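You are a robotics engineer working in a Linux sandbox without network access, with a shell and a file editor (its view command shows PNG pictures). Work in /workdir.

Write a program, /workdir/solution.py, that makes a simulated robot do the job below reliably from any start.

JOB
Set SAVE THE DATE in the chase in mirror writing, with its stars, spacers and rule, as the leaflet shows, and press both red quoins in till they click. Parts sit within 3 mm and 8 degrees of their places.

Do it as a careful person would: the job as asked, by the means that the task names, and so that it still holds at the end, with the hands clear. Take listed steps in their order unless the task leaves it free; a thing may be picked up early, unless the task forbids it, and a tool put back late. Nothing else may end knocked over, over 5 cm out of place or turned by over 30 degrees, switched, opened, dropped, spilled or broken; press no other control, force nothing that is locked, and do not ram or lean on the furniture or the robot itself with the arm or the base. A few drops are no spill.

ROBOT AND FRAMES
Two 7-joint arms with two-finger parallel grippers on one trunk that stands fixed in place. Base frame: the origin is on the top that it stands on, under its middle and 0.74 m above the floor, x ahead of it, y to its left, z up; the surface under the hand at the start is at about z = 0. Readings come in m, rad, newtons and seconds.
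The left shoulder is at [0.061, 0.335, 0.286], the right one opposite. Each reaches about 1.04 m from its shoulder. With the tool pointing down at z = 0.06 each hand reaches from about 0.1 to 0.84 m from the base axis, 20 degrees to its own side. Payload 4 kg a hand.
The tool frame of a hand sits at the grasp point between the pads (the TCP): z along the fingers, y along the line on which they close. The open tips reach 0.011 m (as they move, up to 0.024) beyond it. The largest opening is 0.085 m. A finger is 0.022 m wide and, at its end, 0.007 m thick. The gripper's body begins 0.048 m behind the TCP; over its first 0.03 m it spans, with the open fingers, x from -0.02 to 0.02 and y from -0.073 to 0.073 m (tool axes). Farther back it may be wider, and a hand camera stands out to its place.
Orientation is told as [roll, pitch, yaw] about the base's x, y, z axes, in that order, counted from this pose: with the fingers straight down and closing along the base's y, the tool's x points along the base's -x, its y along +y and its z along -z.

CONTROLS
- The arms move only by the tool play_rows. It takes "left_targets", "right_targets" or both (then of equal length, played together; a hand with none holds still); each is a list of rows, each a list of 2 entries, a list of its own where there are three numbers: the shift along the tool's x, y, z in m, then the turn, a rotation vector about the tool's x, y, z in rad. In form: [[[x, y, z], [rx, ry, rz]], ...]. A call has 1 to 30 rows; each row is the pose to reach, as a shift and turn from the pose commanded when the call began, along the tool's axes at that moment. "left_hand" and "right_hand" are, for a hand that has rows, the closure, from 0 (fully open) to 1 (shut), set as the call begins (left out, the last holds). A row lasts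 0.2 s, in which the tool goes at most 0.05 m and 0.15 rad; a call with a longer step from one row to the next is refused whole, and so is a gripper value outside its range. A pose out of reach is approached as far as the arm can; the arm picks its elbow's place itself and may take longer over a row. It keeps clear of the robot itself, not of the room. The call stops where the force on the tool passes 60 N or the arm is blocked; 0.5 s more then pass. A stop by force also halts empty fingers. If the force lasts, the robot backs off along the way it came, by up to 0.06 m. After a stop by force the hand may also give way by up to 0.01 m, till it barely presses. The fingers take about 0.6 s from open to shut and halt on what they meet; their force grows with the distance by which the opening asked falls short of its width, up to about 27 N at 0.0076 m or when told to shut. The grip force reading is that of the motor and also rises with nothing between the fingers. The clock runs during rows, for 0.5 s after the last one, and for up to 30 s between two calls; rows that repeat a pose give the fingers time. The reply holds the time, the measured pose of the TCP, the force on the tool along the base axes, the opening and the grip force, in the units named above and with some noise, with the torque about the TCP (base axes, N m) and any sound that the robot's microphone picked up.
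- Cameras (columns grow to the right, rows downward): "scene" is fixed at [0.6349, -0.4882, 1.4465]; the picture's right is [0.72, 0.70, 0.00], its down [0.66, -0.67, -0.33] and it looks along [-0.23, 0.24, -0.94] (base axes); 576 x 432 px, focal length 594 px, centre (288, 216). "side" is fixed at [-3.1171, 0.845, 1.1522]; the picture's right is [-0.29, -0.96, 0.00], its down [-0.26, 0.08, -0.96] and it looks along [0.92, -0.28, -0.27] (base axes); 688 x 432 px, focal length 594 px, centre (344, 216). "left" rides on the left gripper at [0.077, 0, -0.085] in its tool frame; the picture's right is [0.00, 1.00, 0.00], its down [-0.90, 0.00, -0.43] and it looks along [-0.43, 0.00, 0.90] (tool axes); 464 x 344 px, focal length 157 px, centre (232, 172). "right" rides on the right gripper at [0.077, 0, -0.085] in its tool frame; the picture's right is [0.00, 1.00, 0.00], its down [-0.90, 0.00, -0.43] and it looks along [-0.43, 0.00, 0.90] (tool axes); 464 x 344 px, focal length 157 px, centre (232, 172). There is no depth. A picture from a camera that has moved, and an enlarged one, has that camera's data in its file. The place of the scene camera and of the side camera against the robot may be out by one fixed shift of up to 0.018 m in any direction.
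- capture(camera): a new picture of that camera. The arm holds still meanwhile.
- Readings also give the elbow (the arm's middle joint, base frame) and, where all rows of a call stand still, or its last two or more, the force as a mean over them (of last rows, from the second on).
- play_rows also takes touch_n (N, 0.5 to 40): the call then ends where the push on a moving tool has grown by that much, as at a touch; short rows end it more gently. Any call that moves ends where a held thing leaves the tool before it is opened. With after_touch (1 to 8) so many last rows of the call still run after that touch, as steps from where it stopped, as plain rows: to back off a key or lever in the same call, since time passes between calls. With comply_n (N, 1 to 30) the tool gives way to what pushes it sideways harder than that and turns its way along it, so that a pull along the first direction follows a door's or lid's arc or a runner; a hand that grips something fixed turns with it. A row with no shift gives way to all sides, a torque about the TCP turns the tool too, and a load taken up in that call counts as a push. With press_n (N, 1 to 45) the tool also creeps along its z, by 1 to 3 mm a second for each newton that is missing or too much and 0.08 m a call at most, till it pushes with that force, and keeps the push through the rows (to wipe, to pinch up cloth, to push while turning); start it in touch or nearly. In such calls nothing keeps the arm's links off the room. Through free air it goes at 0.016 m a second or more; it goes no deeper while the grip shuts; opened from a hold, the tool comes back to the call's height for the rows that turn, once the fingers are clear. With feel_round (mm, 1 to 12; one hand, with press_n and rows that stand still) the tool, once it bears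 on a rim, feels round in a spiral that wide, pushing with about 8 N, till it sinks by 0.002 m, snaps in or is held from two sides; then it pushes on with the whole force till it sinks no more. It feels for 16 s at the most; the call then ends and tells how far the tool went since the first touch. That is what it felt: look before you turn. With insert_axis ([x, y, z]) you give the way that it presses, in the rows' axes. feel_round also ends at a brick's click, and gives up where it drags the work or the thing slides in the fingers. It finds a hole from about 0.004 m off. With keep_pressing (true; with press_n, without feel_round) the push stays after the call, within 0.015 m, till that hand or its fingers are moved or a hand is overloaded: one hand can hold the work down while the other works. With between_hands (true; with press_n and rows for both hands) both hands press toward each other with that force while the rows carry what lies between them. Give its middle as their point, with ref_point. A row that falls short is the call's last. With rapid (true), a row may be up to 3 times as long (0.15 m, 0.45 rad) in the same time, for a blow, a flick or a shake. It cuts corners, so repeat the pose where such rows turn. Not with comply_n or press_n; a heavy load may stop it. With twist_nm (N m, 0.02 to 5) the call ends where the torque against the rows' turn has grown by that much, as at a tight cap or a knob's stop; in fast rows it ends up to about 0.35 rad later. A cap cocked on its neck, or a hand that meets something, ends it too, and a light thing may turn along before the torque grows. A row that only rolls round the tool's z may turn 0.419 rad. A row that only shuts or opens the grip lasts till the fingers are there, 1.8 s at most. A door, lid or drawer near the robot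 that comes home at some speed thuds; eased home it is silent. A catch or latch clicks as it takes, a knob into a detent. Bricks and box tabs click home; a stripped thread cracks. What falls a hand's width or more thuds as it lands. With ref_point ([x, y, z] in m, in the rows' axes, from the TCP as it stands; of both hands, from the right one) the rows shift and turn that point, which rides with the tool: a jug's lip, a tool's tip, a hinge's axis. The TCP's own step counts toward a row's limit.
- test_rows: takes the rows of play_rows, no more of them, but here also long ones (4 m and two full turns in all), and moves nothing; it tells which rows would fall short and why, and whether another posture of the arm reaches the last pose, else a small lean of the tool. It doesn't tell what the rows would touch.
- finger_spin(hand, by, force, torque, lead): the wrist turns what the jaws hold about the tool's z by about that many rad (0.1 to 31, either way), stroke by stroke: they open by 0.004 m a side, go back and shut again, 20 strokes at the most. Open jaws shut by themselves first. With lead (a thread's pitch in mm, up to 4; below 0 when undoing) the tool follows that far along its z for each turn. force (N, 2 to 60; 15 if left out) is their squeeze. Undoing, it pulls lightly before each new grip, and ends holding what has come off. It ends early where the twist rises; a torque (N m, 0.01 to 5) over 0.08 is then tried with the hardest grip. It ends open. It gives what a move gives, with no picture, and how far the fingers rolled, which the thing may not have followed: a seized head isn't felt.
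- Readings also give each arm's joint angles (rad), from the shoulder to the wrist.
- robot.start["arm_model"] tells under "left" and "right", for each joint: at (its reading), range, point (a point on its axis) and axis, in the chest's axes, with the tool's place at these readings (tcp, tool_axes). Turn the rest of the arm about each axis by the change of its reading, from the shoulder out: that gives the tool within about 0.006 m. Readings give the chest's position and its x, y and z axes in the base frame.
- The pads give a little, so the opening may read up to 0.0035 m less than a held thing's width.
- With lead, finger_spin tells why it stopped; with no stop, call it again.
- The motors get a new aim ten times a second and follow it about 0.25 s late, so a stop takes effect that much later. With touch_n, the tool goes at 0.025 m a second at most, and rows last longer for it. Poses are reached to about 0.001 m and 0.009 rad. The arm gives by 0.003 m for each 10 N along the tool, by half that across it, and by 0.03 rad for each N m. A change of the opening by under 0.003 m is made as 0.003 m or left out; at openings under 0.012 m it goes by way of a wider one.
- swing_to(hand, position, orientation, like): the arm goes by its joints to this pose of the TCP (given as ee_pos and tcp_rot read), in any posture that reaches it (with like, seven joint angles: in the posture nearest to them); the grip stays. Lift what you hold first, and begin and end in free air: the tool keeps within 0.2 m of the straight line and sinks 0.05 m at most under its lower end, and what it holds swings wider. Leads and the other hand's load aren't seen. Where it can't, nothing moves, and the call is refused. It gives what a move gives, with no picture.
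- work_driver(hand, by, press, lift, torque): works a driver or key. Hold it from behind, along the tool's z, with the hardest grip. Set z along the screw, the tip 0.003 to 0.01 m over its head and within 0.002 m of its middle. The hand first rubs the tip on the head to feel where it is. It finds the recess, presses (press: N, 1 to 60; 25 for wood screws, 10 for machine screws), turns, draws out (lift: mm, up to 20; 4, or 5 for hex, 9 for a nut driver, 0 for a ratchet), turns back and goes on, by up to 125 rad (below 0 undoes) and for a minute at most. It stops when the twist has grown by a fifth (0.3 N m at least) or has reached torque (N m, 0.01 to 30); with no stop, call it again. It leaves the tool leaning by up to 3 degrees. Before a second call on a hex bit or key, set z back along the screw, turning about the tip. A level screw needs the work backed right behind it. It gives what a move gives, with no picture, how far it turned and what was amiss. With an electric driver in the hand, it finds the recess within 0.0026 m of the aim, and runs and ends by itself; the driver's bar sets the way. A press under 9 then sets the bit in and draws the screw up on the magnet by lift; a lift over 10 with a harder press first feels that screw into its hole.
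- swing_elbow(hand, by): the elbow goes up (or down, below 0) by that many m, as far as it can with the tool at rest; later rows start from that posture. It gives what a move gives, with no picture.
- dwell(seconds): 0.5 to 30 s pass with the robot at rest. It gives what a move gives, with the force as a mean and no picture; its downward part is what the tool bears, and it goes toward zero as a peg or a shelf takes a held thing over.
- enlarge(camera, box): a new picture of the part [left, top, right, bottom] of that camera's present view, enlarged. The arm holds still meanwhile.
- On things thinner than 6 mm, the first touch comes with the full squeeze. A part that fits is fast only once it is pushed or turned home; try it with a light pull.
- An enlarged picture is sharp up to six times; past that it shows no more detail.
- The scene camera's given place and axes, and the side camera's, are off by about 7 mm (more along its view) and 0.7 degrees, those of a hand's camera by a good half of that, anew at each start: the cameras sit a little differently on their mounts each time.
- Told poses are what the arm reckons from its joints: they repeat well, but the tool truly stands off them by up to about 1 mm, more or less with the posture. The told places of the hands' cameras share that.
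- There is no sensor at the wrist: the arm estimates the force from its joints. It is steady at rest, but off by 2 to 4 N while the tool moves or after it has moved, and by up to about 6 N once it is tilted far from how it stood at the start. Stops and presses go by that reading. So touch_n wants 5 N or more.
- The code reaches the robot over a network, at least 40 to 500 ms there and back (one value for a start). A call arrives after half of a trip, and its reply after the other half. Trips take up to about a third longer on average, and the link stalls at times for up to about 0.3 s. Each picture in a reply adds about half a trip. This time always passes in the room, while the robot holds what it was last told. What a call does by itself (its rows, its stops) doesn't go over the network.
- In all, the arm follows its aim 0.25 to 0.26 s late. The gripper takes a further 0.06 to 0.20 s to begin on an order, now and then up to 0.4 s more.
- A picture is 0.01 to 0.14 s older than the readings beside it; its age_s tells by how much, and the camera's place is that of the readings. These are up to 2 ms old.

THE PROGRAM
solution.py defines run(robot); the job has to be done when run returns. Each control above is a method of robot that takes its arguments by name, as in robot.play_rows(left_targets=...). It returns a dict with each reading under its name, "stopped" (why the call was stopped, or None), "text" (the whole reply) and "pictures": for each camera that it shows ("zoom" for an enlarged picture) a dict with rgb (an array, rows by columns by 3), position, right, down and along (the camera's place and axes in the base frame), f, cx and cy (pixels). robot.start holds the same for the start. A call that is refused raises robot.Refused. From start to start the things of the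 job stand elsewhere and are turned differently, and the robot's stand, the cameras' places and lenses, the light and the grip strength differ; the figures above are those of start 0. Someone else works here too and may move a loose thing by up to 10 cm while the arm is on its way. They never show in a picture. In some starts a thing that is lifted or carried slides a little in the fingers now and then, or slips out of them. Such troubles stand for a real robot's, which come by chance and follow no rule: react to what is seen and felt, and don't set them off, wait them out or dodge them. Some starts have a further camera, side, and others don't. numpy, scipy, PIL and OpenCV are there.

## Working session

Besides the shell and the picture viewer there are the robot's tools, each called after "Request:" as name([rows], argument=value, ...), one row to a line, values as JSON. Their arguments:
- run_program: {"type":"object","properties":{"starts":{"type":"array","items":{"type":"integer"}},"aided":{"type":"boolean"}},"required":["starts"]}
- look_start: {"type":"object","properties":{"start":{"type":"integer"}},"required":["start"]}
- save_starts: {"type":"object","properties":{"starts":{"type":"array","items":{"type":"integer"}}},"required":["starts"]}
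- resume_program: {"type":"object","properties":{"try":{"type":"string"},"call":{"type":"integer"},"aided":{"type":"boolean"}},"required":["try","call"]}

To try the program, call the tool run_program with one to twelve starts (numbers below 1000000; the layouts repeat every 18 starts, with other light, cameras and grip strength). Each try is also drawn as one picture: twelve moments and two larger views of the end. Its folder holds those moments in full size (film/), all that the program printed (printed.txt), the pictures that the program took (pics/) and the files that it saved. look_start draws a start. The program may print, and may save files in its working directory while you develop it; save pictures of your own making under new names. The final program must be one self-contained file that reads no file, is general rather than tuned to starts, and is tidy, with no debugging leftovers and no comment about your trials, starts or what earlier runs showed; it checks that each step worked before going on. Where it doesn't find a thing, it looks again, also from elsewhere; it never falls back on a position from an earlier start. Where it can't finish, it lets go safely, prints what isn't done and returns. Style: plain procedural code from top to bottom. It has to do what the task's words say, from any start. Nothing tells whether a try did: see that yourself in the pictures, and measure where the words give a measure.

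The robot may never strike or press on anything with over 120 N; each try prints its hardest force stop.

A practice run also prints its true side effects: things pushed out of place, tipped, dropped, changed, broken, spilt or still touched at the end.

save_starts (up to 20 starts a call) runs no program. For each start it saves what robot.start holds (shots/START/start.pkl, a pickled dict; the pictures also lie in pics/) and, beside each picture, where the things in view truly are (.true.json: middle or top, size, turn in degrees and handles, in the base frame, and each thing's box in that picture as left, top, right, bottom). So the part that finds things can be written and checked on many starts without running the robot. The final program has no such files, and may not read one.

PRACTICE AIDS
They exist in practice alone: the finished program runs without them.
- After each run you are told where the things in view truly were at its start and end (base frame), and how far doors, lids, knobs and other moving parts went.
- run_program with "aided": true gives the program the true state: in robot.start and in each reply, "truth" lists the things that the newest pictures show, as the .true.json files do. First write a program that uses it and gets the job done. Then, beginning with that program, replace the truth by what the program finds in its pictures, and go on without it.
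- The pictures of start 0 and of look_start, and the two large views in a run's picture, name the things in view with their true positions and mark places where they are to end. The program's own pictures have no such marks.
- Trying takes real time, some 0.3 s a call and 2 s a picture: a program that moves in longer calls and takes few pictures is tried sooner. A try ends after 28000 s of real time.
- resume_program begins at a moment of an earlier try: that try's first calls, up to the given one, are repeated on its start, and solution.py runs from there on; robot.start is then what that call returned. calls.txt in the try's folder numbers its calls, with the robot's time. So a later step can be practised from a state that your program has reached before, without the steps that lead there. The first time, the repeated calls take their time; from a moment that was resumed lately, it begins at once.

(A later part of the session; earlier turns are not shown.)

```bash
cd /workdir && ls -la . src dev runs && cat src/a_head.py && cat dev/build.py
```

```text
.:
total 40
drwxr-xr-x  9 agent agent 4096 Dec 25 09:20 .
drwxr-xr-x 22 root  root  4096 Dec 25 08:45 ..
drwxr-xr-x  2 agent agent 4096 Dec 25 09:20 dev
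drwxr-xr-x  2 agent agent 4096 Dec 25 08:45 pics
drwxr-xr-x  8 agent agent 4096 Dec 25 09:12 runs
drwxr-xr-x 38 agent agent 4096 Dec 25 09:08 shots
-rw-r--r--  1 agent agent 3482 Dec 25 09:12 solution.py
drwxr-xr-x  2 agent agent 4096 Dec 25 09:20 src
drwxr-xr-x  3 agent agent 4096 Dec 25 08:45 start0
drwxr-xr-x  2 agent agent 4096 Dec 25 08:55 v

dev:
total 17572
drwxr-xr-x 2 agent agent     4096 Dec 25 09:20 .
drwxr-xr-x 9 agent agent     4096 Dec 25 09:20 ..
-rw-r--r-- 1 agent agent     2973 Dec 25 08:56 ba1.py
-rw-r--r-- 1 agent agent     2777 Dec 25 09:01 ba2.py
-rw-r--r-- 1 agent agent     2111 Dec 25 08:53 base.py
-rw-r--r-- 1 agent agent      368 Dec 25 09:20 build.py
-rw-r--r-- 1 agent agent     1887 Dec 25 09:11 col.py
-rw-r--r-- 1 agent agent     1122 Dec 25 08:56 geo.py
-rw-r--r-- 1 agent agent     2688 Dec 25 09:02 glyph.py
-rw-r--r-- 1 agent agent 17876823 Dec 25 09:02 glyphs.pkl
-rw-r--r-- 1 agent agent     2637 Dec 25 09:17 glyphs.txt
-rw-r--r-- 1 agent agent     1955 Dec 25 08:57 m1.py
-rw-r--r-- 1 agent agent     2328 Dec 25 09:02 m2.py
-rw-r--r-- 1 agent agent     1443 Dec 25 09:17 m3.py
-rw-r--r-- 1 agent agent      753 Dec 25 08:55 ml.py
-rw-r--r-- 1 agent agent      298 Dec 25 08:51 mont.py
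-rw-r--r-- 1 agent agent     1638 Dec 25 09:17 outl.py
-rw-r--r-- 1 agent agent      935 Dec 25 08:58 plans.py
-rw-r--r-- 1 agent agent      780 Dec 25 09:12 reach.py
-rw-r--r-- 1 agent agent     1294 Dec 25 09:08 room.py
-rw-r--r-- 1 agent agent    22396 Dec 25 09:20 sol.py
-rw-r--r-- 1 agent agent      757 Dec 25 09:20 t1.py
-rw-r--r-- 1 agent agent      192 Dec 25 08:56 x1.npy
-rw-r--r-- 1 agent agent      192 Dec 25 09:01 x2.npy

runs:
total 32
drwxr-xr-x 8 agent agent 4096 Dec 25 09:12 .
drwxr-xr-x 9 agent agent 4096 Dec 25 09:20 ..
drwxr-xr-x 3 agent agent 4096 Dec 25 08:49 002_start1
drwxr-xr-x 4 agent agent 4096 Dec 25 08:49 003_start1
drwxr-xr-x 4 agent agent 4096 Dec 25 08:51 004_start1
drwxr-xr-x 4 agent agent 4096 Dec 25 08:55 005_start1
drwxr-xr-x 4 agent agent 4096 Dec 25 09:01 006_start1
drwxr-xr-x 4 agent agent 4096 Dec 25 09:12 008_start14

src:
total 32
drwxr-xr-x 2 agent agent  4096 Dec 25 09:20 .
drwxr-xr-x 9 agent agent  4096 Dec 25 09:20 ..
-rw-r--r-- 1 agent agent  3248 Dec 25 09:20 a_head.py
-rw-r--r-- 1 agent agent 16523 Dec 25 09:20 b_see.py
"""Sets SAVE THE DATE in the chase, lays the rule and presses both quoins in.

Lengths are in metres and poses are 4 x 4 matrices. The frame of a part lies in the middle of
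the top of its body, with x along the row, y toward the head of the letter and z up. The frame
of the chase lies in the middle of its top, with the red marks toward -x.
"""
from functools import lru_cache
from types import SimpleNamespace

import cv2
import numpy as np
from scipy import ndimage
from scipy.optimize import least_squares
from scipy.spatial.transform import Rotation

# The forme as the leaflet shows it: each row from its closed end to its red mark.
ROWS = ((0.042, ("S", "A", "V", "E", "spacer", "T", "H", "E")),
        (-0.042, ("spacer", "star", "D", "A", "T", "E", "star", "spacer")))

WIDTH = {"S": 0.0158, "A": 0.0227, "V": 0.0232, "E": 0.0197, "T": 0.0208, "H": 0.0238,
         "D": 0.0213, "R": 0.0230, "N": 0.0223, "O": 0.0221, "star": 0.0226,
         "spacer": 0.0160, "quoin": 0.0160, "rule": 0.1200}
DEPTH = dict.fromkeys(WIDTH, 0.0254) | {"rule": 0.0080}
BODY = 0.0205
RELIEF = 0.0025
SYMMETRIC = ("H", "N", "O", "star", "spacer", "quoin", "rule")

# Outlines of the raised faces as seen from above, in tenths of a millimetre.
GLYPHS = {
@@GLYPHS@@    "rule": "-585,8 585,8 585,28 -585,28 / -585,-28 585,-28 585,-8 -585,-8",
}

CHASE_SIZE = (0.2080, 0.1426)
CHASE_TOP = 0.018
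CHANNEL_FLOOR = 0.008
CHANNEL_END = 0.0898
RED_MARK = (-0.0973, 0.0113, 0.0239)
TRAY_FLOOR = 0.005
TABLE_COLOUR = np.array([0.68, 0.82, 1.0])

# The robot.
SIDE = {"left": 1, "right": -1}
SHOULDER = {hand: np.array([0.06, 0.33 * side, 0.286]) for hand, side in SIDE.items()}
UPPER_ARM, FOREARM, WRIST_TO_TCP = 0.421, 0.3145, 0.3095
TIP = 0.0243
PAD = 0.011
FULL_OPENING = 0.085
DOWN = np.diag([-1.0, 1.0, -1.0])


class Stuck(Exception):
    """The job cannot go on."""


# ---------------------------------------------------------------------------------- geometry

def pose(position=(0, 0, 0), yaw=0.0, pitch=0.0, roll=0.0):
    matrix = np.eye(4)
    matrix[:3, :3] = Rotation.from_euler("xyz", [roll, pitch, yaw]).as_matrix()
    matrix[:3, 3] = position
    return matrix


def tool_pose(position, yaw=0.0, pitch=0.0, roll=0.0):
    matrix = pose(position, yaw, pitch, roll)
    matrix[:3, :3] = matrix[:3, :3] @ DOWN
    return matrix


def twisted(matrix, change):
    """The pose after a shift and a rotation vector, both along its own axes."""
    step = np.eye(4)
    step[:3, :3] = cv2.Rodrigues(np.array(change[3:6], float))[0]
    step[:3, 3] = change[:3]
    return matrix @ step


def raised(matrix, height):
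    return pose((0, 0, height)) @ matrix


def apply(matrix, points):
    return np.asarray(points) @ matrix[:3, :3].T + matrix[:3, 3]


def heading(matrix):
    return np.arctan2(matrix[1, 0], matrix[0, 0])


def wrap(angle):
    return (angle + np.pi) % (2 * np.pi) - np.pi


def apart(a, b):
    """The distance of two poses over the table."""
    return np.linalg.norm(a[:2, 3] - b[:2, 3])


def rectangle(width, depth, x=0.0, y=0.0):
    return np.array([[-1, -1], [1, -1], [1, 1], [-1, 1]]) * [width / 2, depth / 2] + [x, y]


def disc(radius):
    return cv2.getStructuringElement(cv2.MORPH_ELLIPSE, (2 * radius + 1, 2 * radius + 1))


import sys,glob
s=''.join(open(f).read() for f in sorted(glob.glob('/workdir/src/[a-z]_*.py'))).replace('@@GLYPHS@@',open('/workdir/dev/glyphs.txt').read())
open('/workdir/dev/sol.py','w').write(s.rstrip()+'\n')
if len(sys.argv)>1:
    extra=''.join(open(f).read() for f in sys.argv[1:] if f!='clean')
    open('/workdir/solution.py','w').write(s.rstrip()+'\n'+extra)
```

```bash
cd /workdir && cat src/b_see.py
```

```text
# ---------------------------------------------------------------------------------- pictures

def make_view(picture, mount, gains):
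    """A picture with the pose of its camera, corrected by mount, and its colours balanced."""
    u, _, v = np.linalg.svd(np.stack([picture[k] for k in ("right", "down", "along")], axis=1))
    told = np.eye(4)
    told[:3, :3], told[:3, 3] = u @ v, picture["position"]
    return SimpleNamespace(told=told, pose=told @ mount, f=picture["f"], shades={},
                           centre=np.array([picture["cx"], picture["cy"]]) - 0.5,
                           rgb=(picture["rgb"] * gains).astype(np.float32))


def project(view, points):
    local = (np.asarray(points) - view.pose[:3, 3]) @ view.pose[:3, :3]
    return view.centre + view.f * local[..., :2] / np.maximum(local[..., 2:], 1e-3)


def sample(image, pixels, outside=np.nan):
    pixels = np.clip(pixels, -10, 5000).astype(np.float32)
    return cv2.remap(image, pixels[..., 0], pixels[..., 1], cv2.INTER_LINEAR,
                     borderMode=cv2.BORDER_CONSTANT, borderValue=(outside,) * 3)


def grid(frame, columns, rows, pitch):
    """The points of a plan about a frame: columns go along its x, rows against its y."""
    j, i = np.meshgrid(np.arange(columns) - (columns - 1) / 2, np.arange(rows) - (rows - 1) / 2)
    return apply(frame, np.stack([j, -i, 0 * j], axis=-1) * pitch)


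def shade_of(rgb, name):
    """A grey picture in which the named surface is brighter than what surrounds it."""
    r, g, b = np.moveaxis(rgb, -1, 0)
    if name == "gold":
        return g * g / 255
    if name == "face":
        return -16 * np.sqrt(r)
    if name == "spacer":
        return np.minimum(r, b) - 0.5 * np.abs(r - b)
    if name == "quoin":
        return np.maximum(r - 1.5 * g, 0)
    if name == "mark":
        return r - g
    return -2 * np.abs(b - r)


def shade(view, name):
    if name not in view.shades:
        view.shades[name] = cv2.GaussianBlur(shade_of(view.rgb, name), (0, 0), 0.7)
    return view.shades[name]


def surfaces(rgb):
    """Masks of what has the colour of the table, of wood and of bare metal."""
    r, g, b = np.moveaxis(rgb, -1, 0)
    blue = (b - r) / (b + r + 1)
    wood = (blue < -0.18) & (g > 0.55 * r) & (g < 0.87 * r)
    return (blue > 0.1) & (b > 30), wood, np.abs(blue) < 0.08


def colour_gains(view):
    """The gains that give the table its true colour."""
    points = grid(pose((0.3, 0, 0)), 50, 100, 0.008)
    colours = sample(view.rgb, project(view, points)).reshape(-1, 3)
    colours = colours[colours.min(axis=1) > 40]
    blue = colours[:, 2] / colours[:, 0]
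    gains = TABLE_COLOUR / np.median(colours[blue > np.percentile(blue, 70)], axis=0)
    return gains / gains.mean()


# ------------------------------------------------------------------------------ edge fitting

def glyph(kind):
    return [np.array([corner.split(",") for corner in loop.split()], float) / 1e4
            for loop in GLYPHS[kind].split("/")]


def edges(name, loops, z, spacing):
    """Points with their tangents along outlines that have the named surface on their left."""
    points, tangents = [], []
    for loop in loops:
        for a, b in zip(loop, np.roll(loop, -1, axis=0)):
            length = np.linalg.norm(b - a)
            count = max(int(length / spacing), int(length > 0.0012))
            for share in (np.arange(count) + 1) / (count + 1):
                points.append([*(a + share * (b - a)), z])
                tangents.append([*((b - a) / length), 0])
    return name, np.array(points), np.array(tangents)


@lru_cache(None)
def outline(kind):
    if kind == "chase":
        marks = [rectangle(*RED_MARK[1:], RED_MARK[0], y) for y, _ in ROWS]
        return [edges("metal", [rectangle(*CHASE_SIZE)], 0, 0.002), edges("mark", marks, 0, 0.002)]
    if kind == "rule":
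        ends = [np.array([loop[k], loop[k + 1]]) for loop in glyph(kind) for k in (1, -1)]
        name, points, tangents = edges("gold", ends, RELIEF, 0.0003)
        outward = points[:, 0] * tangents[:, 1] > 0
        return [edges("gold", glyph(kind), RELIEF, 0.003), (name, points[outward], tangents[outward])]
    if kind in GLYPHS:
        face = rectangle(WIDTH[kind], DEPTH[kind])
        return [edges("gold", glyph(kind), RELIEF, 0.0008), edges("face", [face], 0, 0.002)]
    return [edges(kind, [rectangle(WIDTH[kind] - 0.0004, DEPTH[kind] - 0.0004)], 0, 0.0008)]


def match_edges(view, kind, place, reach):
    """For each point of the outline in view, the best edge within reach of it in the picture."""
    found = []
    steps = np.linspace(-1, 1, 41)
    for name, points, tangents in outline(kind):
        world = apply(place, points)
        pixels = project(view, world)
        along = project(view, apply(place, points + 1e-4 * tangents)) - pixels
        normals = np.stack([-along[:, 1], along[:, 0]], axis=1)
        normals /= np.linalg.norm(normals, axis=1, keepdims=True) + 1e-12
        scale = np.linalg.norm(world - view.pose[:3, 3], axis=1) / view.f
        span = np.maximum(reach / scale, 1.5)
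        line = pixels[:, None] + (span[:, None] * steps)[..., None] * normals[:, None]
        fall = (sample(shade(view, name), line - 0.6 * normals[:, None])
                - sample(shade(view, name), line + 0.6 * normals[:, None]))
        seen = np.isfinite(fall).all(axis=1)
        fall = np.nan_to_num(fall)
        best = np.argmax(fall * (1 - 0.4 * steps ** 2), axis=1)
        rows = np.arange(len(best))
        strength = fall[rows, best]
        near = np.abs(steps - steps[best, None]) * span[:, None] < 1.0
        weight = np.maximum(fall - 0.6 * strength[:, None], 0) * near + 1e-9
        offset = span * (weight @ steps) / weight.sum(axis=1)
        typical = np.percentile(strength[seen], 75) if seen.any() else 0
        good = (strength > max(5, 0.2 * typical)) & (best > 0) & (best < len(steps) - 1)
        found.append([x[seen] for x in (points, pixels + offset[:, None] * normals, normals, scale, good)])
    return [np.concatenate(column) for column in zip(*found)]


def fit(view, kind, place, free=(0, 1, 5), reaches=(0.002, 0.001, 0.0007)):
    """Moves a pose along the free ones of its six axes till its outline lies on the picture's
    edges. Gives the pose and the share of the whole outline that was found there."""
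    total = sum(len(points) for _, points, _ in outline(kind))
    axes = np.eye(6)[list(free)]
    for reach in reaches:
        points, targets, normals, scale, good = match_edges(view, kind, place, reach)
        if good.sum() < 12:
            return place, 0.0

        def misses(trial):
            return ((project(view, apply(trial, points)) - targets) * normals).sum(axis=1) * scale

        for _ in range(4):
            miss = misses(place)
            slopes = np.stack([(misses(twisted(place, 1e-5 * a)) - miss) / 1e-5 for a in axes], axis=1)
            weighted = slopes.T * good / (1 + (miss / (0.25 * reach)) ** 2)
            damping = np.diag(np.where(np.array(free) < 3, 1e-2, 1e-6))
            place = twisted(place, -np.linalg.solve(weighted @ slopes + damping, weighted @ miss) @ axes)
    close = np.abs(misses(place)) < np.maximum(0.0003, 0.5 * scale)
    return place, (good & close).sum() / total


# ---------------------------------------------------------------------------- finding things

PLAN_PITCH = 0.0008
PATCH = 43


@lru_cache(None)
def templates(name):
    """Plan views of the tops of the parts with the named surface, in steps of five degrees."""
    kinds = [k for k in GLYPHS if k != "rule"] if name == "gold" else [name]
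    labels, values, masks = [], [], []

    def drawn(loops, yaw):
        canvas = np.zeros((4 * PATCH, 4 * PATCH), np.float32)
        turned = [loop @ pose(yaw=yaw)[:2, :2].T * [1, -1] for loop in loops]
        corners = [np.round(16 * (4 * loop / PLAN_PITCH + 2 * PATCH - 0.5)) for loop in turned]
        cv2.fillPoly(canvas, [loop.astype(np.int32) for loop in corners], 1.0, shift=4)
        return cv2.resize(canvas, (PATCH, PATCH), interpolation=cv2.INTER_AREA)

    for kind in kinds:
        rim = 0.0 if kind in GLYPHS else 0.006
        loops = glyph(kind) if kind in GLYPHS else [rectangle(WIDTH[kind], DEPTH[kind])]
        for yaw in np.radians(np.arange(0, 180 if kind in SYMMETRIC else 360, 5)):
            mask = drawn([rectangle(WIDTH[kind] + rim, DEPTH[kind] + rim)], yaw).ravel() > 0.9
            value = cv2.GaussianBlur(drawn(loops, yaw), (0, 0), 0.7).ravel()
            value = (value - value[mask].mean()) * mask
            labels.append((kind, yaw))
            values.append(value / np.linalg.norm(value))
            masks.append(mask)
    return labels, np.array(values, np.float32), np.array(masks, np.float32)


def recognise(view, name, point):
    """The part with the named surface whose top best matches the picture near a point."""
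    labels, values, masks = templates(name)
    slack = 7
    points = grid(pose(point), PATCH + 2 * slack, PATCH + 2 * slack, PLAN_PITCH)
    plan = sample(shade(view, name), project(view, points), 0)
    windows = np.lib.stride_tricks.sliding_window_view(plan - plan.mean(), (PATCH, PATCH))
    windows = windows.reshape(-1, PATCH * PATCH)
    spread = (windows ** 2) @ masks.T - (windows @ masks.T) ** 2 / masks.sum(axis=1)
    scores = windows @ values.T / np.sqrt(np.maximum(spread, 0) + 9 * masks.sum(axis=1))
    window, best = np.unravel_index(np.argmax(scores), scores.shape)
    i, j = divmod(window, 2 * slack + 1)
    kind, yaw = labels[best]
    middle = points[i + PATCH // 2, j + PATCH // 2] - [0, 0, RELIEF * (kind in GLYPHS)]
    return kind, pose(middle, yaw), scores.max()


def ground_under(view, point, chase):
    """The height of the tray, table or chase that a part seen at this point stands on."""
    if chase is not None:
        local = apply(np.linalg.inv(chase), point)
        if np.all(np.abs(local[:2]) < np.array(CHASE_SIZE) / 2):
            sunk = abs(abs(local[1]) - ROWS[0][0]) < 0.008 and abs(local[0]) < CHANNEL_END
            return CHANNEL_FLOOR if sunk else CHASE_TOP
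    turns = np.linspace(0, 2 * np.pi, 48, endpoint=False)
    ring = np.stack([np.cos(turns), np.sin(turns), 0 * turns], axis=1)
    around = np.array([[point[0], point[1], 0.012] + radius * ring for radius in (0.024, 0.030)])
    table, wood, _ = surfaces(sample(view.rgb, project(view, around)))
    if (table | wood).mean() < 0.25:
        return None
    return TRAY_FLOOR if wood.sum() > 1.3 * table.sum() else 0.0


def at_height(view, point, z):
    """The point at height z on the same line of sight."""
    eye = view.pose[:3, 3]
    return eye + (point - eye) * (z - eye[2]) / (point[2] - eye[2])


def find_blocks(view, middle, radius, chase=None):
    """All upright letters, stars, spacers and quoins within a square about the middle."""
    size = 2 * int(radius / PLAN_PITCH) + PATCH
    points = grid(pose((middle[0], middle[1], TRAY_FLOOR + BODY)), size, size, PLAN_PITCH)
    plan = sample(cv2.GaussianBlur(view.rgb, (0, 0), 0.7), project(view, points))
    if np.isnan(plan).all():
        return []
    r, g, b = np.moveaxis(plan, -1, 0)
    level = np.nanmedian(np.maximum(r, b))
    dark = (np.maximum(r, b) < 0.5 * level) & (b > 0.65 * r)
    tops = {"gold": cv2.morphologyEx(dark.astype(np.uint8), cv2.MORPH_CLOSE, disc(6)),
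            "spacer": (np.abs(b - r) < 0.09 * (b + r)) & (b > 0.5 * level),
            "quoin": (r > 2 * g) & (r > 2 * b) & (r > 0.3 * level)}
    blocks = []
    for name, top in tops.items():
        inside = cv2.distanceTransform(np.pad(top.astype(np.uint8), 1), cv2.DIST_L2, 5)[1:-1, 1:-1]
        smooth = cv2.GaussianBlur(inside * (np.nan_to_num(r) / level if name == "quoin" else 1), (0, 0), 3)
        peaks = (smooth == ndimage.maximum_filter(smooth, 21)) & (inside > 5) & (inside < 22)
        for point in points[peaks]:
            ground = ground_under(view, point, chase)
            if ground is None:
                continue
            seen = at_height(view, point, ground + BODY + RELIEF * (name == "gold"))
            kind, place, likeness = recognise(view, name, seen)
            if likeness < 0.6:
                continue
            turns = (0, np.pi / 2) if kind == "star" else (0, np.pi) if kind == "S" else (0,)
            place, support = max((fit(view, kind, place @ pose(yaw=turn)) for turn in turns),
                                 key=lambda result: result[1])
            if support > 0.55:
                blocks.append(SimpleNamespace(kind=kind, pose=place, score=likeness + support))
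    blocks.sort(key=lambda block: -block.score)
    return [a for k, a in enumerate(blocks) if all(apart(a.pose, b.pose) > 0.013 for b in blocks[:k])]


MAP_PITCH = 0.004
MAP_FRAME = pose((0.34, 0, 0))
MAP_POINTS = grid(MAP_FRAME, 221, 381, MAP_PITCH)


def map_view(view, z):
    return sample(view.rgb, project(view, MAP_POINTS + [0, 0, z]))


def find_trays(view):
    table, wood, _ = surfaces(map_view(view, TRAY_FLOOR))
    wood = cv2.morphologyEx(wood.astype(np.uint8), cv2.MORPH_OPEN, disc(1))
    labels, count = ndimage.label(ndimage.binary_fill_holes(cv2.morphologyEx(wood, cv2.MORPH_CLOSE, disc(3))))
    trays = []
    for patch in (labels == k + 1 for k in range(count)):
        border = cv2.dilate(patch.astype(np.uint8), disc(5)).astype(bool) & ~patch
        if patch.sum() * MAP_PITCH ** 2 > 0.015 and table[border].mean() > 0.3:
            trays.append(MAP_POINTS[patch].mean(axis=0))
    return trays


def find_chase(view):
    """The pose of the chase from a view of most of it, or None."""
    plan = map_view(view, CHASE_TOP)
    table, wood, metal = surfaces(plan)
    evidence = metal.astype(np.float32) - (table | wood)
    redness = np.nan_to_num(np.clip((plan[..., 0] - plan[..., 1]) / (plan[..., 0] + 1) - 0.3, 0, 0.2)) * 5
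    local = grid(np.eye(4), 81, 81, MAP_PITCH)
    guesses = []
    for yaw in np.radians(np.arange(0, 360, 4)):
        x, y, _ = np.moveaxis(apply(pose(yaw=-yaw), local), -1, 0)
        beyond = np.maximum(np.abs(x) - CHASE_SIZE[0] / 2, np.abs(y) - CHASE_SIZE[1] / 2)
        body, border = (beyond < 0) & (beyond > -0.016), (beyond > 0) & (beyond < 0.016)
        marks = (np.abs(x - RED_MARK[0]) < 0.006) & (np.abs(np.abs(y) - ROWS[0][0]) < 0.012)
        score = (cv2.filter2D(evidence, -1, body / body.sum() - border / border.sum())
                 + cv2.filter2D(redness.astype(np.float32), -1, 0.6 * marks / marks.sum()))
        guesses.append((score.max(), yaw, MAP_POINTS.reshape(-1, 3)[np.argmax(score)]))
    score, yaw, middle = max(guesses, key=lambda guess: guess[0])
    if score < 1.0:
        return None
    place, _ = fit(view, "chase", pose(middle + [0, 0, CHASE_TOP], yaw), reaches=(0.008, 0.004, 0.002))
    turned = place @ pose(yaw=np.pi)
    marks = np.array([[[RED_MARK[0], y + side, 0] for y, _ in ROWS] for side in (-0.006, 0, 0.006)])
    red = [np.mean(sample(shade(view, "mark"), project(view, apply(p, marks)), 0)) for p in (place, turned)]
    if abs(red[0] - red[1]) < 15:
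        return None
    return place if red[0] > red[1] else turned


def find_rule(view, middle=(0.32, 0.0), size=(0.6, 1.3)):
    """The rough pose of the rule: the brass bar that has the blue table on both sides."""
    pitch = 0.002
    points = grid(pose((*middle, BODY + RELIEF)), int(size[0] / pitch), int(size[1] / pitch), pitch)
    plan = sample(view.rgb, project(view, points))
    r, g, b = np.moveaxis(plan, -1, 0)
    table, wood, _ = surfaces(plan)
    trays = cv2.morphologyEx(wood.astype(np.uint8), cv2.MORPH_CLOSE, disc(9))
    trays = cv2.dilate(cv2.morphologyEx(trays, cv2.MORPH_OPEN, disc(14)), disc(6)) > 0
    brass = (g - b > 0.08 * (g + b)) & (g > 0.7 * r) & ~trays
    labels, count = ndimage.label(cv2.dilate(brass.astype(np.uint8), disc(1)))
    bars = []
    for k in np.flatnonzero(np.bincount(labels[brass], minlength=count + 1) > 60):
        patch = (labels == k) & brass
        spots = points[patch][:, :2]
        centre = np.average(spots, axis=0, weights=g[patch] ** 4)
        axes = np.linalg.svd(spots - spots.mean(axis=0), full_matrices=False)[2]
        length, width = np.ptp(spots @ axes.T, axis=0)
        border = (cv2.dilate(patch.astype(np.uint8), disc(7)) > cv2.dilate(patch.astype(np.uint8), disc(3)))
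        if 0.09 < length < 0.15 and width < 0.04 and table[border].mean() > 0.4:
            bars.append((table[border].mean(), pose((*centre, BODY), np.arctan2(axes[0, 1], axes[0, 0]))))
    return max(bars, key=lambda bar: bar[0])[1] if bars else None
```

```bash
cd /workdir && cat dev/base.py dev/geo.py dev/reach.py dev/t1.py dev/ml.py; cat solution.py | tail -80
```

```text
import numpy as np, pickle, time
from scipy.spatial.transform import Rotation as Rot
DOWN=np.diag([-1.,1.,-1.])
S={}
def rot_of(rpy): return Rot.from_euler('xyz',rpy).as_matrix()@DOWN
def note(r):
    for h in ('left','right'):
        if h+'_ee_pos' in r: S[h]=(np.array(r[h+'_ee_pos']),rot_of(r[h+'_tcp_rot']))
    S['last']=r
    return r
def move(robot,h,p,rpy,grip=None,step=0.04,turn=0.13,hold=1,**kw):
    while True:
        p0,R0=S[h]
        d=R0.T@(np.array(p)-p0); w=Rot.from_matrix(R0.T@rot_of(rpy)).as_rotvec()
        n=max(1,int(np.ceil(max(np.linalg.norm(d)/step,np.linalg.norm(w)/turn))))
        m=min(n,28)
        rows=[[list(d*(i+1)/n),list(w*(i+1)/n)] for i in range(m)]
        rows+=[rows[-1]]*hold
        a={h+'_targets':rows}
        if grip is not None: a[h+'_hand']=grip
        r=note(robot.play_rows(**a,**kw))
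        if m==n or r['stopped']: return r
LOG=[]
def shot(robot,h,box=None,tag=''):
    r=robot.capture(camera=h) if box is None else robot.enlarge(camera=h,box=box)
    p=r['pictures'][h if box is None else 'zoom']
    LOG.append(dict(tag=tag,h=h,pic=p,pose=S.get(h),truth=r.get('truth')))
    return r
def save(name='log.pkl'): pickle.dump(LOG,open(name,'wb'))
CAM=np.array([0.077,0,-0.085])
def proj(pic,P):
    d=np.atleast_2d(P)-pic['position']; z=d@pic['along']
    return np.stack([pic['cx']+pic['f']*(d@pic['right'])/z, pic['cy']+pic['f']*(d@pic['down'])/z],-1)
def zoom_at(robot,h,P,k,tag=''):
    p,R=S[h]; c=p+R@CAM
    pic=dict(position=c,right=R@[0,1,0],down=R@[-0.902,0,-0.431],along=R@[-0.431,0,0.902],f=157.4,cx=232,cy=172)
    u,v=proj(pic,np.array(P))[0]; w,hh=464/k,344/k
    l=int(np.clip(u-w/2,0,464-w)); t=int(np.clip(v-hh/2,0,344-hh))
    return shot(robot,h,[l,t,l+int(round(w)),t+int(round(hh))],tag)
def look(robot,h,P,rpy,dist,ang=0.0,k=2,tag=''):
    "camera at dist from P; ang = angle of the ray from tool z toward the TCP"
    R=rot_of(rpy); ray=R@np.array([-np.sin(ang),0,np.cos(ang)])
    p=np.array(P)-ray*dist-R@CAM
    r=move(robot,h,p,rpy,hold=2)
    if r['stopped']: print('STOP',r['stopped'])
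    return zoom_at(robot,h,P,k,tag)
import numpy as np, cv2, pickle
from scipy.spatial.transform import Rotation as Rot
from scipy.optimize import least_squares
def cam(pic,x=None):
    R=np.stack([pic['right'],pic['down'],pic['along']],1); U,_,V=np.linalg.svd(R); R=U@V
    p=np.array(pic['position']); f=pic['f']
    if x is not None:
        p=p+R@x[:3]; R=R@Rot.from_rotvec(x[3:6]).as_matrix()
        if len(x)>6: f=f*(1+x[6])
    return dict(p=p,R=R,f=f,c=np.array([pic['cx'],pic['cy']])-0.5,rgb=pic['rgb'],k=(x[7] if x is not None and len(x)>7 else 0))
def proj(c,P):
    d=(np.asarray(P)-c['p'])@c['R']; n=d[...,:2]/d[...,2:]
    n=n*(1+c['k']*(n**2).sum(-1,keepdims=True))
    return c['c']+c['f']*n
def plan(c,P,yaw,res,w,h,img=None):
    "columns along direction yaw, rows along -(yaw+90)"
    a=np.array([np.cos(yaw),np.sin(yaw),0]); b=np.array([np.sin(yaw),-np.cos(yaw),0])
    j,i=np.meshgrid(np.arange(w)-(w-1)/2,np.arange(h)-(h-1)/2)
    G=np.asarray(P)+res*(j[...,None]*a+i[...,None]*b)
    uv=proj(c,G).astype(np.float32)
    return cv2.remap(np.ascontiguousarray(c['rgb'] if img is None else img),uv[...,0],uv[...,1],cv2.INTER_CUBIC),G,uv
import sys,json,glob; sys.path.insert(0,'dev')
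from geo import *
def truth(s):
    T={}
    for f in glob.glob(f'shots/{s}/pics/*.true.json'):
        for t in json.load(open(f))['things']: T[(t['name'],tuple(t['centre']))]=t
    return list(T.values())
if __name__=='__main__':
  for s in range(18):
    T=truth(s); o=[]
    for t in T:
        if 'chase' in t['name']: continue
        dl=np.linalg.norm(np.array(t['centre'][:2])-[.06,.33]); dr=np.linalg.norm(np.array(t['centre'][:2])-[.06,-.33])
        if min(dl,dr)<0.26: o.append('%s%s%.2f/%.2f'%(t['name'].replace('letter ','').replace(' block',''),'L' if dl<dr else 'R',min(dl,dr),max(dl,dr)))
    print(s,' '.join(o))
  for s in (0,18,36-18):
    print([(t['name'][-8:],t['centre'][:2],t['yaw']) for t in truth(s)][:4])
import sys,pickle,time; sys.path.insert(0,'dev')
from sol import *
from reach import truth
import warnings
for s in range(36):
    d=pickle.load(open(f'shots/{s}/start.pkl','rb')); ch=[t for t in truth(s) if 'chase' in t['name']][0]; o=[]
    for h in ('left','right'):
        v=make_view(d['pictures'][h],np.eye(4),1); gn=colour_gains(v); v=make_view(d['pictures'][h],np.eye(4),gn)
        t=time.time(); c=find_chase(v); t=time.time()-t; ru=find_rule(v); tr=find_trays(v)
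        o.append('%s %s %s %d'%(np.round(gn[0]/gn[2],2),'-' if c is None else '%.0fmm %.0fd'%(1000*np.linalg.norm(c[:2,3]-ch['centre'][:2]),np.degrees(wrap(heading(c)-np.radians(ch['yaw'])))),'-' if ru is None else np.round(ru[:2,3],2),len(tr)))
    print(s,' | '.join(o))
print(t)
import sys,pickle,re,cv2,numpy as np
L=pickle.load(open(sys.argv[1],'rb')); pat=sys.argv[2]; nc=int(sys.argv[3]); sc=float(sys.argv[4]) if len(sys.argv)>4 else 1
ims=[]
for i,e in enumerate(L):
    if re.fullmatch(pat,e['tag']) or re.fullmatch(pat,str(i)):
        m=cv2.resize(np.ascontiguousarray(e['pic']['rgb'][...,::-1]),None,fx=sc,fy=sc,interpolation=cv2.INTER_AREA if sc<1 else cv2.INTER_CUBIC)
        cv2.putText(m,f"{i} {e['tag']}",(3,14),0,0.5,(0,255,0),1); ims.append(m)
h=max(m.shape[0] for m in ims); w=max(m.shape[1] for m in ims)
W=np.zeros((h*((len(ims)+nc-1)//nc),w*nc,3),np.uint8)
for i,m in enumerate(ims): W[h*(i//nc):h*(i//nc)+m.shape[0],w*(i%nc):w*(i%nc)+m.shape[1]]=m
cv2.imwrite(sys.argv[5] if len(sys.argv)>5 else 'v/a.png',W)
import numpy as np, pickle, time
from scipy.spatial.transform import Rotation as Rot
DOWN=np.diag([-1.,1.,-1.])
S={}
def rot_of(rpy): return Rot.from_euler('xyz',rpy).as_matrix()@DOWN
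def note(r):
    for h in ('left','right'):
        if h+'_ee_pos' in r: S[h]=(np.array(r[h+'_ee_pos']),rot_of(r[h+'_tcp_rot']))
    S['last']=r
    return r
def move(robot,h,p,rpy,grip=None,step=0.04,turn=0.13,hold=1,**kw):
    while True:
        p0,R0=S[h]
        d=R0.T@(np.array(p)-p0); w=Rot.from_matrix(R0.T@rot_of(rpy)).as_rotvec()
        n=max(1,int(np.ceil(max(np.linalg.norm(d)/step,np.linalg.norm(w)/turn))))
        m=min(n,28)
        rows=[[list(d*(i+1)/n),list(w*(i+1)/n)] for i in range(m)]
        rows+=[rows[-1]]*hold
        a={h+'_targets':rows}
        if grip is not None: a[h+'_hand']=grip
        r=note(robot.play_rows(**a,**kw))
        if m==n or r['stopped']: return r
LOG=[]
def shot(robot,h,box=None,tag=''):
    r=robot.capture(camera=h) if box is None else robot.enlarge(camera=h,box=box)
    p=r['pictures'][h if box is None else 'zoom']
    LOG.append(dict(tag=tag,h=h,pic=p,pose=S.get(h),truth=r.get('truth')))
    return r
def save(name='log.pkl'): pickle.dump(LOG,open(name,'wb'))
CAM=np.array([0.077,0,-0.085])
def proj(pic,P):
    d=np.atleast_2d(P)-pic['position']; z=d@pic['along']
    return np.stack([pic['cx']+pic['f']*(d@pic['right'])/z, pic['cy']+pic['f']*(d@pic['down'])/z],-1)
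def zoom_at(robot,h,P,k,tag=''):
    p,R=S[h]; c=p+R@CAM
    pic=dict(position=c,right=R@[0,1,0],down=R@[-0.902,0,-0.431],along=R@[-0.431,0,0.902],f=157.4,cx=232,cy=172)
    u,v=proj(pic,np.array(P))[0]; w,hh=464/k,344/k
    l=int(np.clip(u-w/2,0,464-w)); t=int(np.clip(v-hh/2,0,344-hh))
    return shot(robot,h,[l,t,l+int(round(w)),t+int(round(hh))],tag)
def look(robot,h,P,rpy,dist,ang=0.0,k=2,tag=''):
    "camera at dist from P; ang = angle of the ray from tool z toward the TCP"
    R=rot_of(rpy); ray=R@np.array([-np.sin(ang),0,np.cos(ang)])
    p=np.array(P)-ray*dist-R@CAM
    r=move(robot,h,p,rpy,hold=2)
    if r['stopped']: print('STOP',r['stopped'])
    return zoom_at(robot,h,P,k,tag)
def test(robot,h,p,rpy):
    p0,R0=S[h]
    r=robot.test_rows(**{h+'_targets':[[list(R0.T@(np.array(p)-p0)),list(Rot.from_matrix(R0.T@rot_of(rpy)).as_rotvec())]]})
    return r['text'][:150]
def run(robot):
    note(robot.start)
    for h,s in (('left',1),('right',-1)):
        r=move(robot,h,[0.30,s*0.27,0.55],[0,0,0]); print(r[h+'_joint angles'],r[h+'_elbow'],r[h+'_ee_pos'])
        r=note(robot.swing_elbow(hand=h,by=0.2)); print(r[h+'_joint angles'],r[h+'_elbow'],r['text'][:100])
        shot(robot,h,None,'park')
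    h='left'
    r=move(robot,h,[0.36,0.3,0.12],[0,0,1.57]); print(r[h+'_joint angles'],r[h+'_elbow'],r[h+'_ee_pos'])
    t=time.time()
    for d in (.25,.24,.23,.22): print(d,test(robot,h,[0.06+d,0.33,0.042],[0,0,1.57]))
    print(time.time()-t)
    for d in (.18,.16,.14): print(d,test(robot,h,[0.06+d,0.33,0.042],[0,0.35,0]))
    for d in (.70,.72,.73): print(d,test(robot,h,[0.06+d*.5,0.33-d*.866,0.077],[0,0,1.57]))
    for p in ([0.31,0.33,0.08],[0.25,0.15,0.08],[0.3,-0.1,0.08],[0.22,-0.27,0.08],[0.3,0.0,0.08],[0.4,0.4,0.08]):
        r=move(robot,h,p,[0,0,1.57]); print(p,r[h+'_joint angles'],r[h+'_elbow'],r[h+'_ee_pos'],r[h+'_tcp_rot'],r['stopped'])
    for y in (0.5,-0.3,1,2.5,3.5,4.5):
        r=move(robot,h,[0.35,0.25,0.08],[0,0,y]); print(y,r[h+'_joint angles'],r[h+'_elbow'],r[h+'_ee_pos'],r[h+'_tcp_rot'],r['stopped'])
    save()
```

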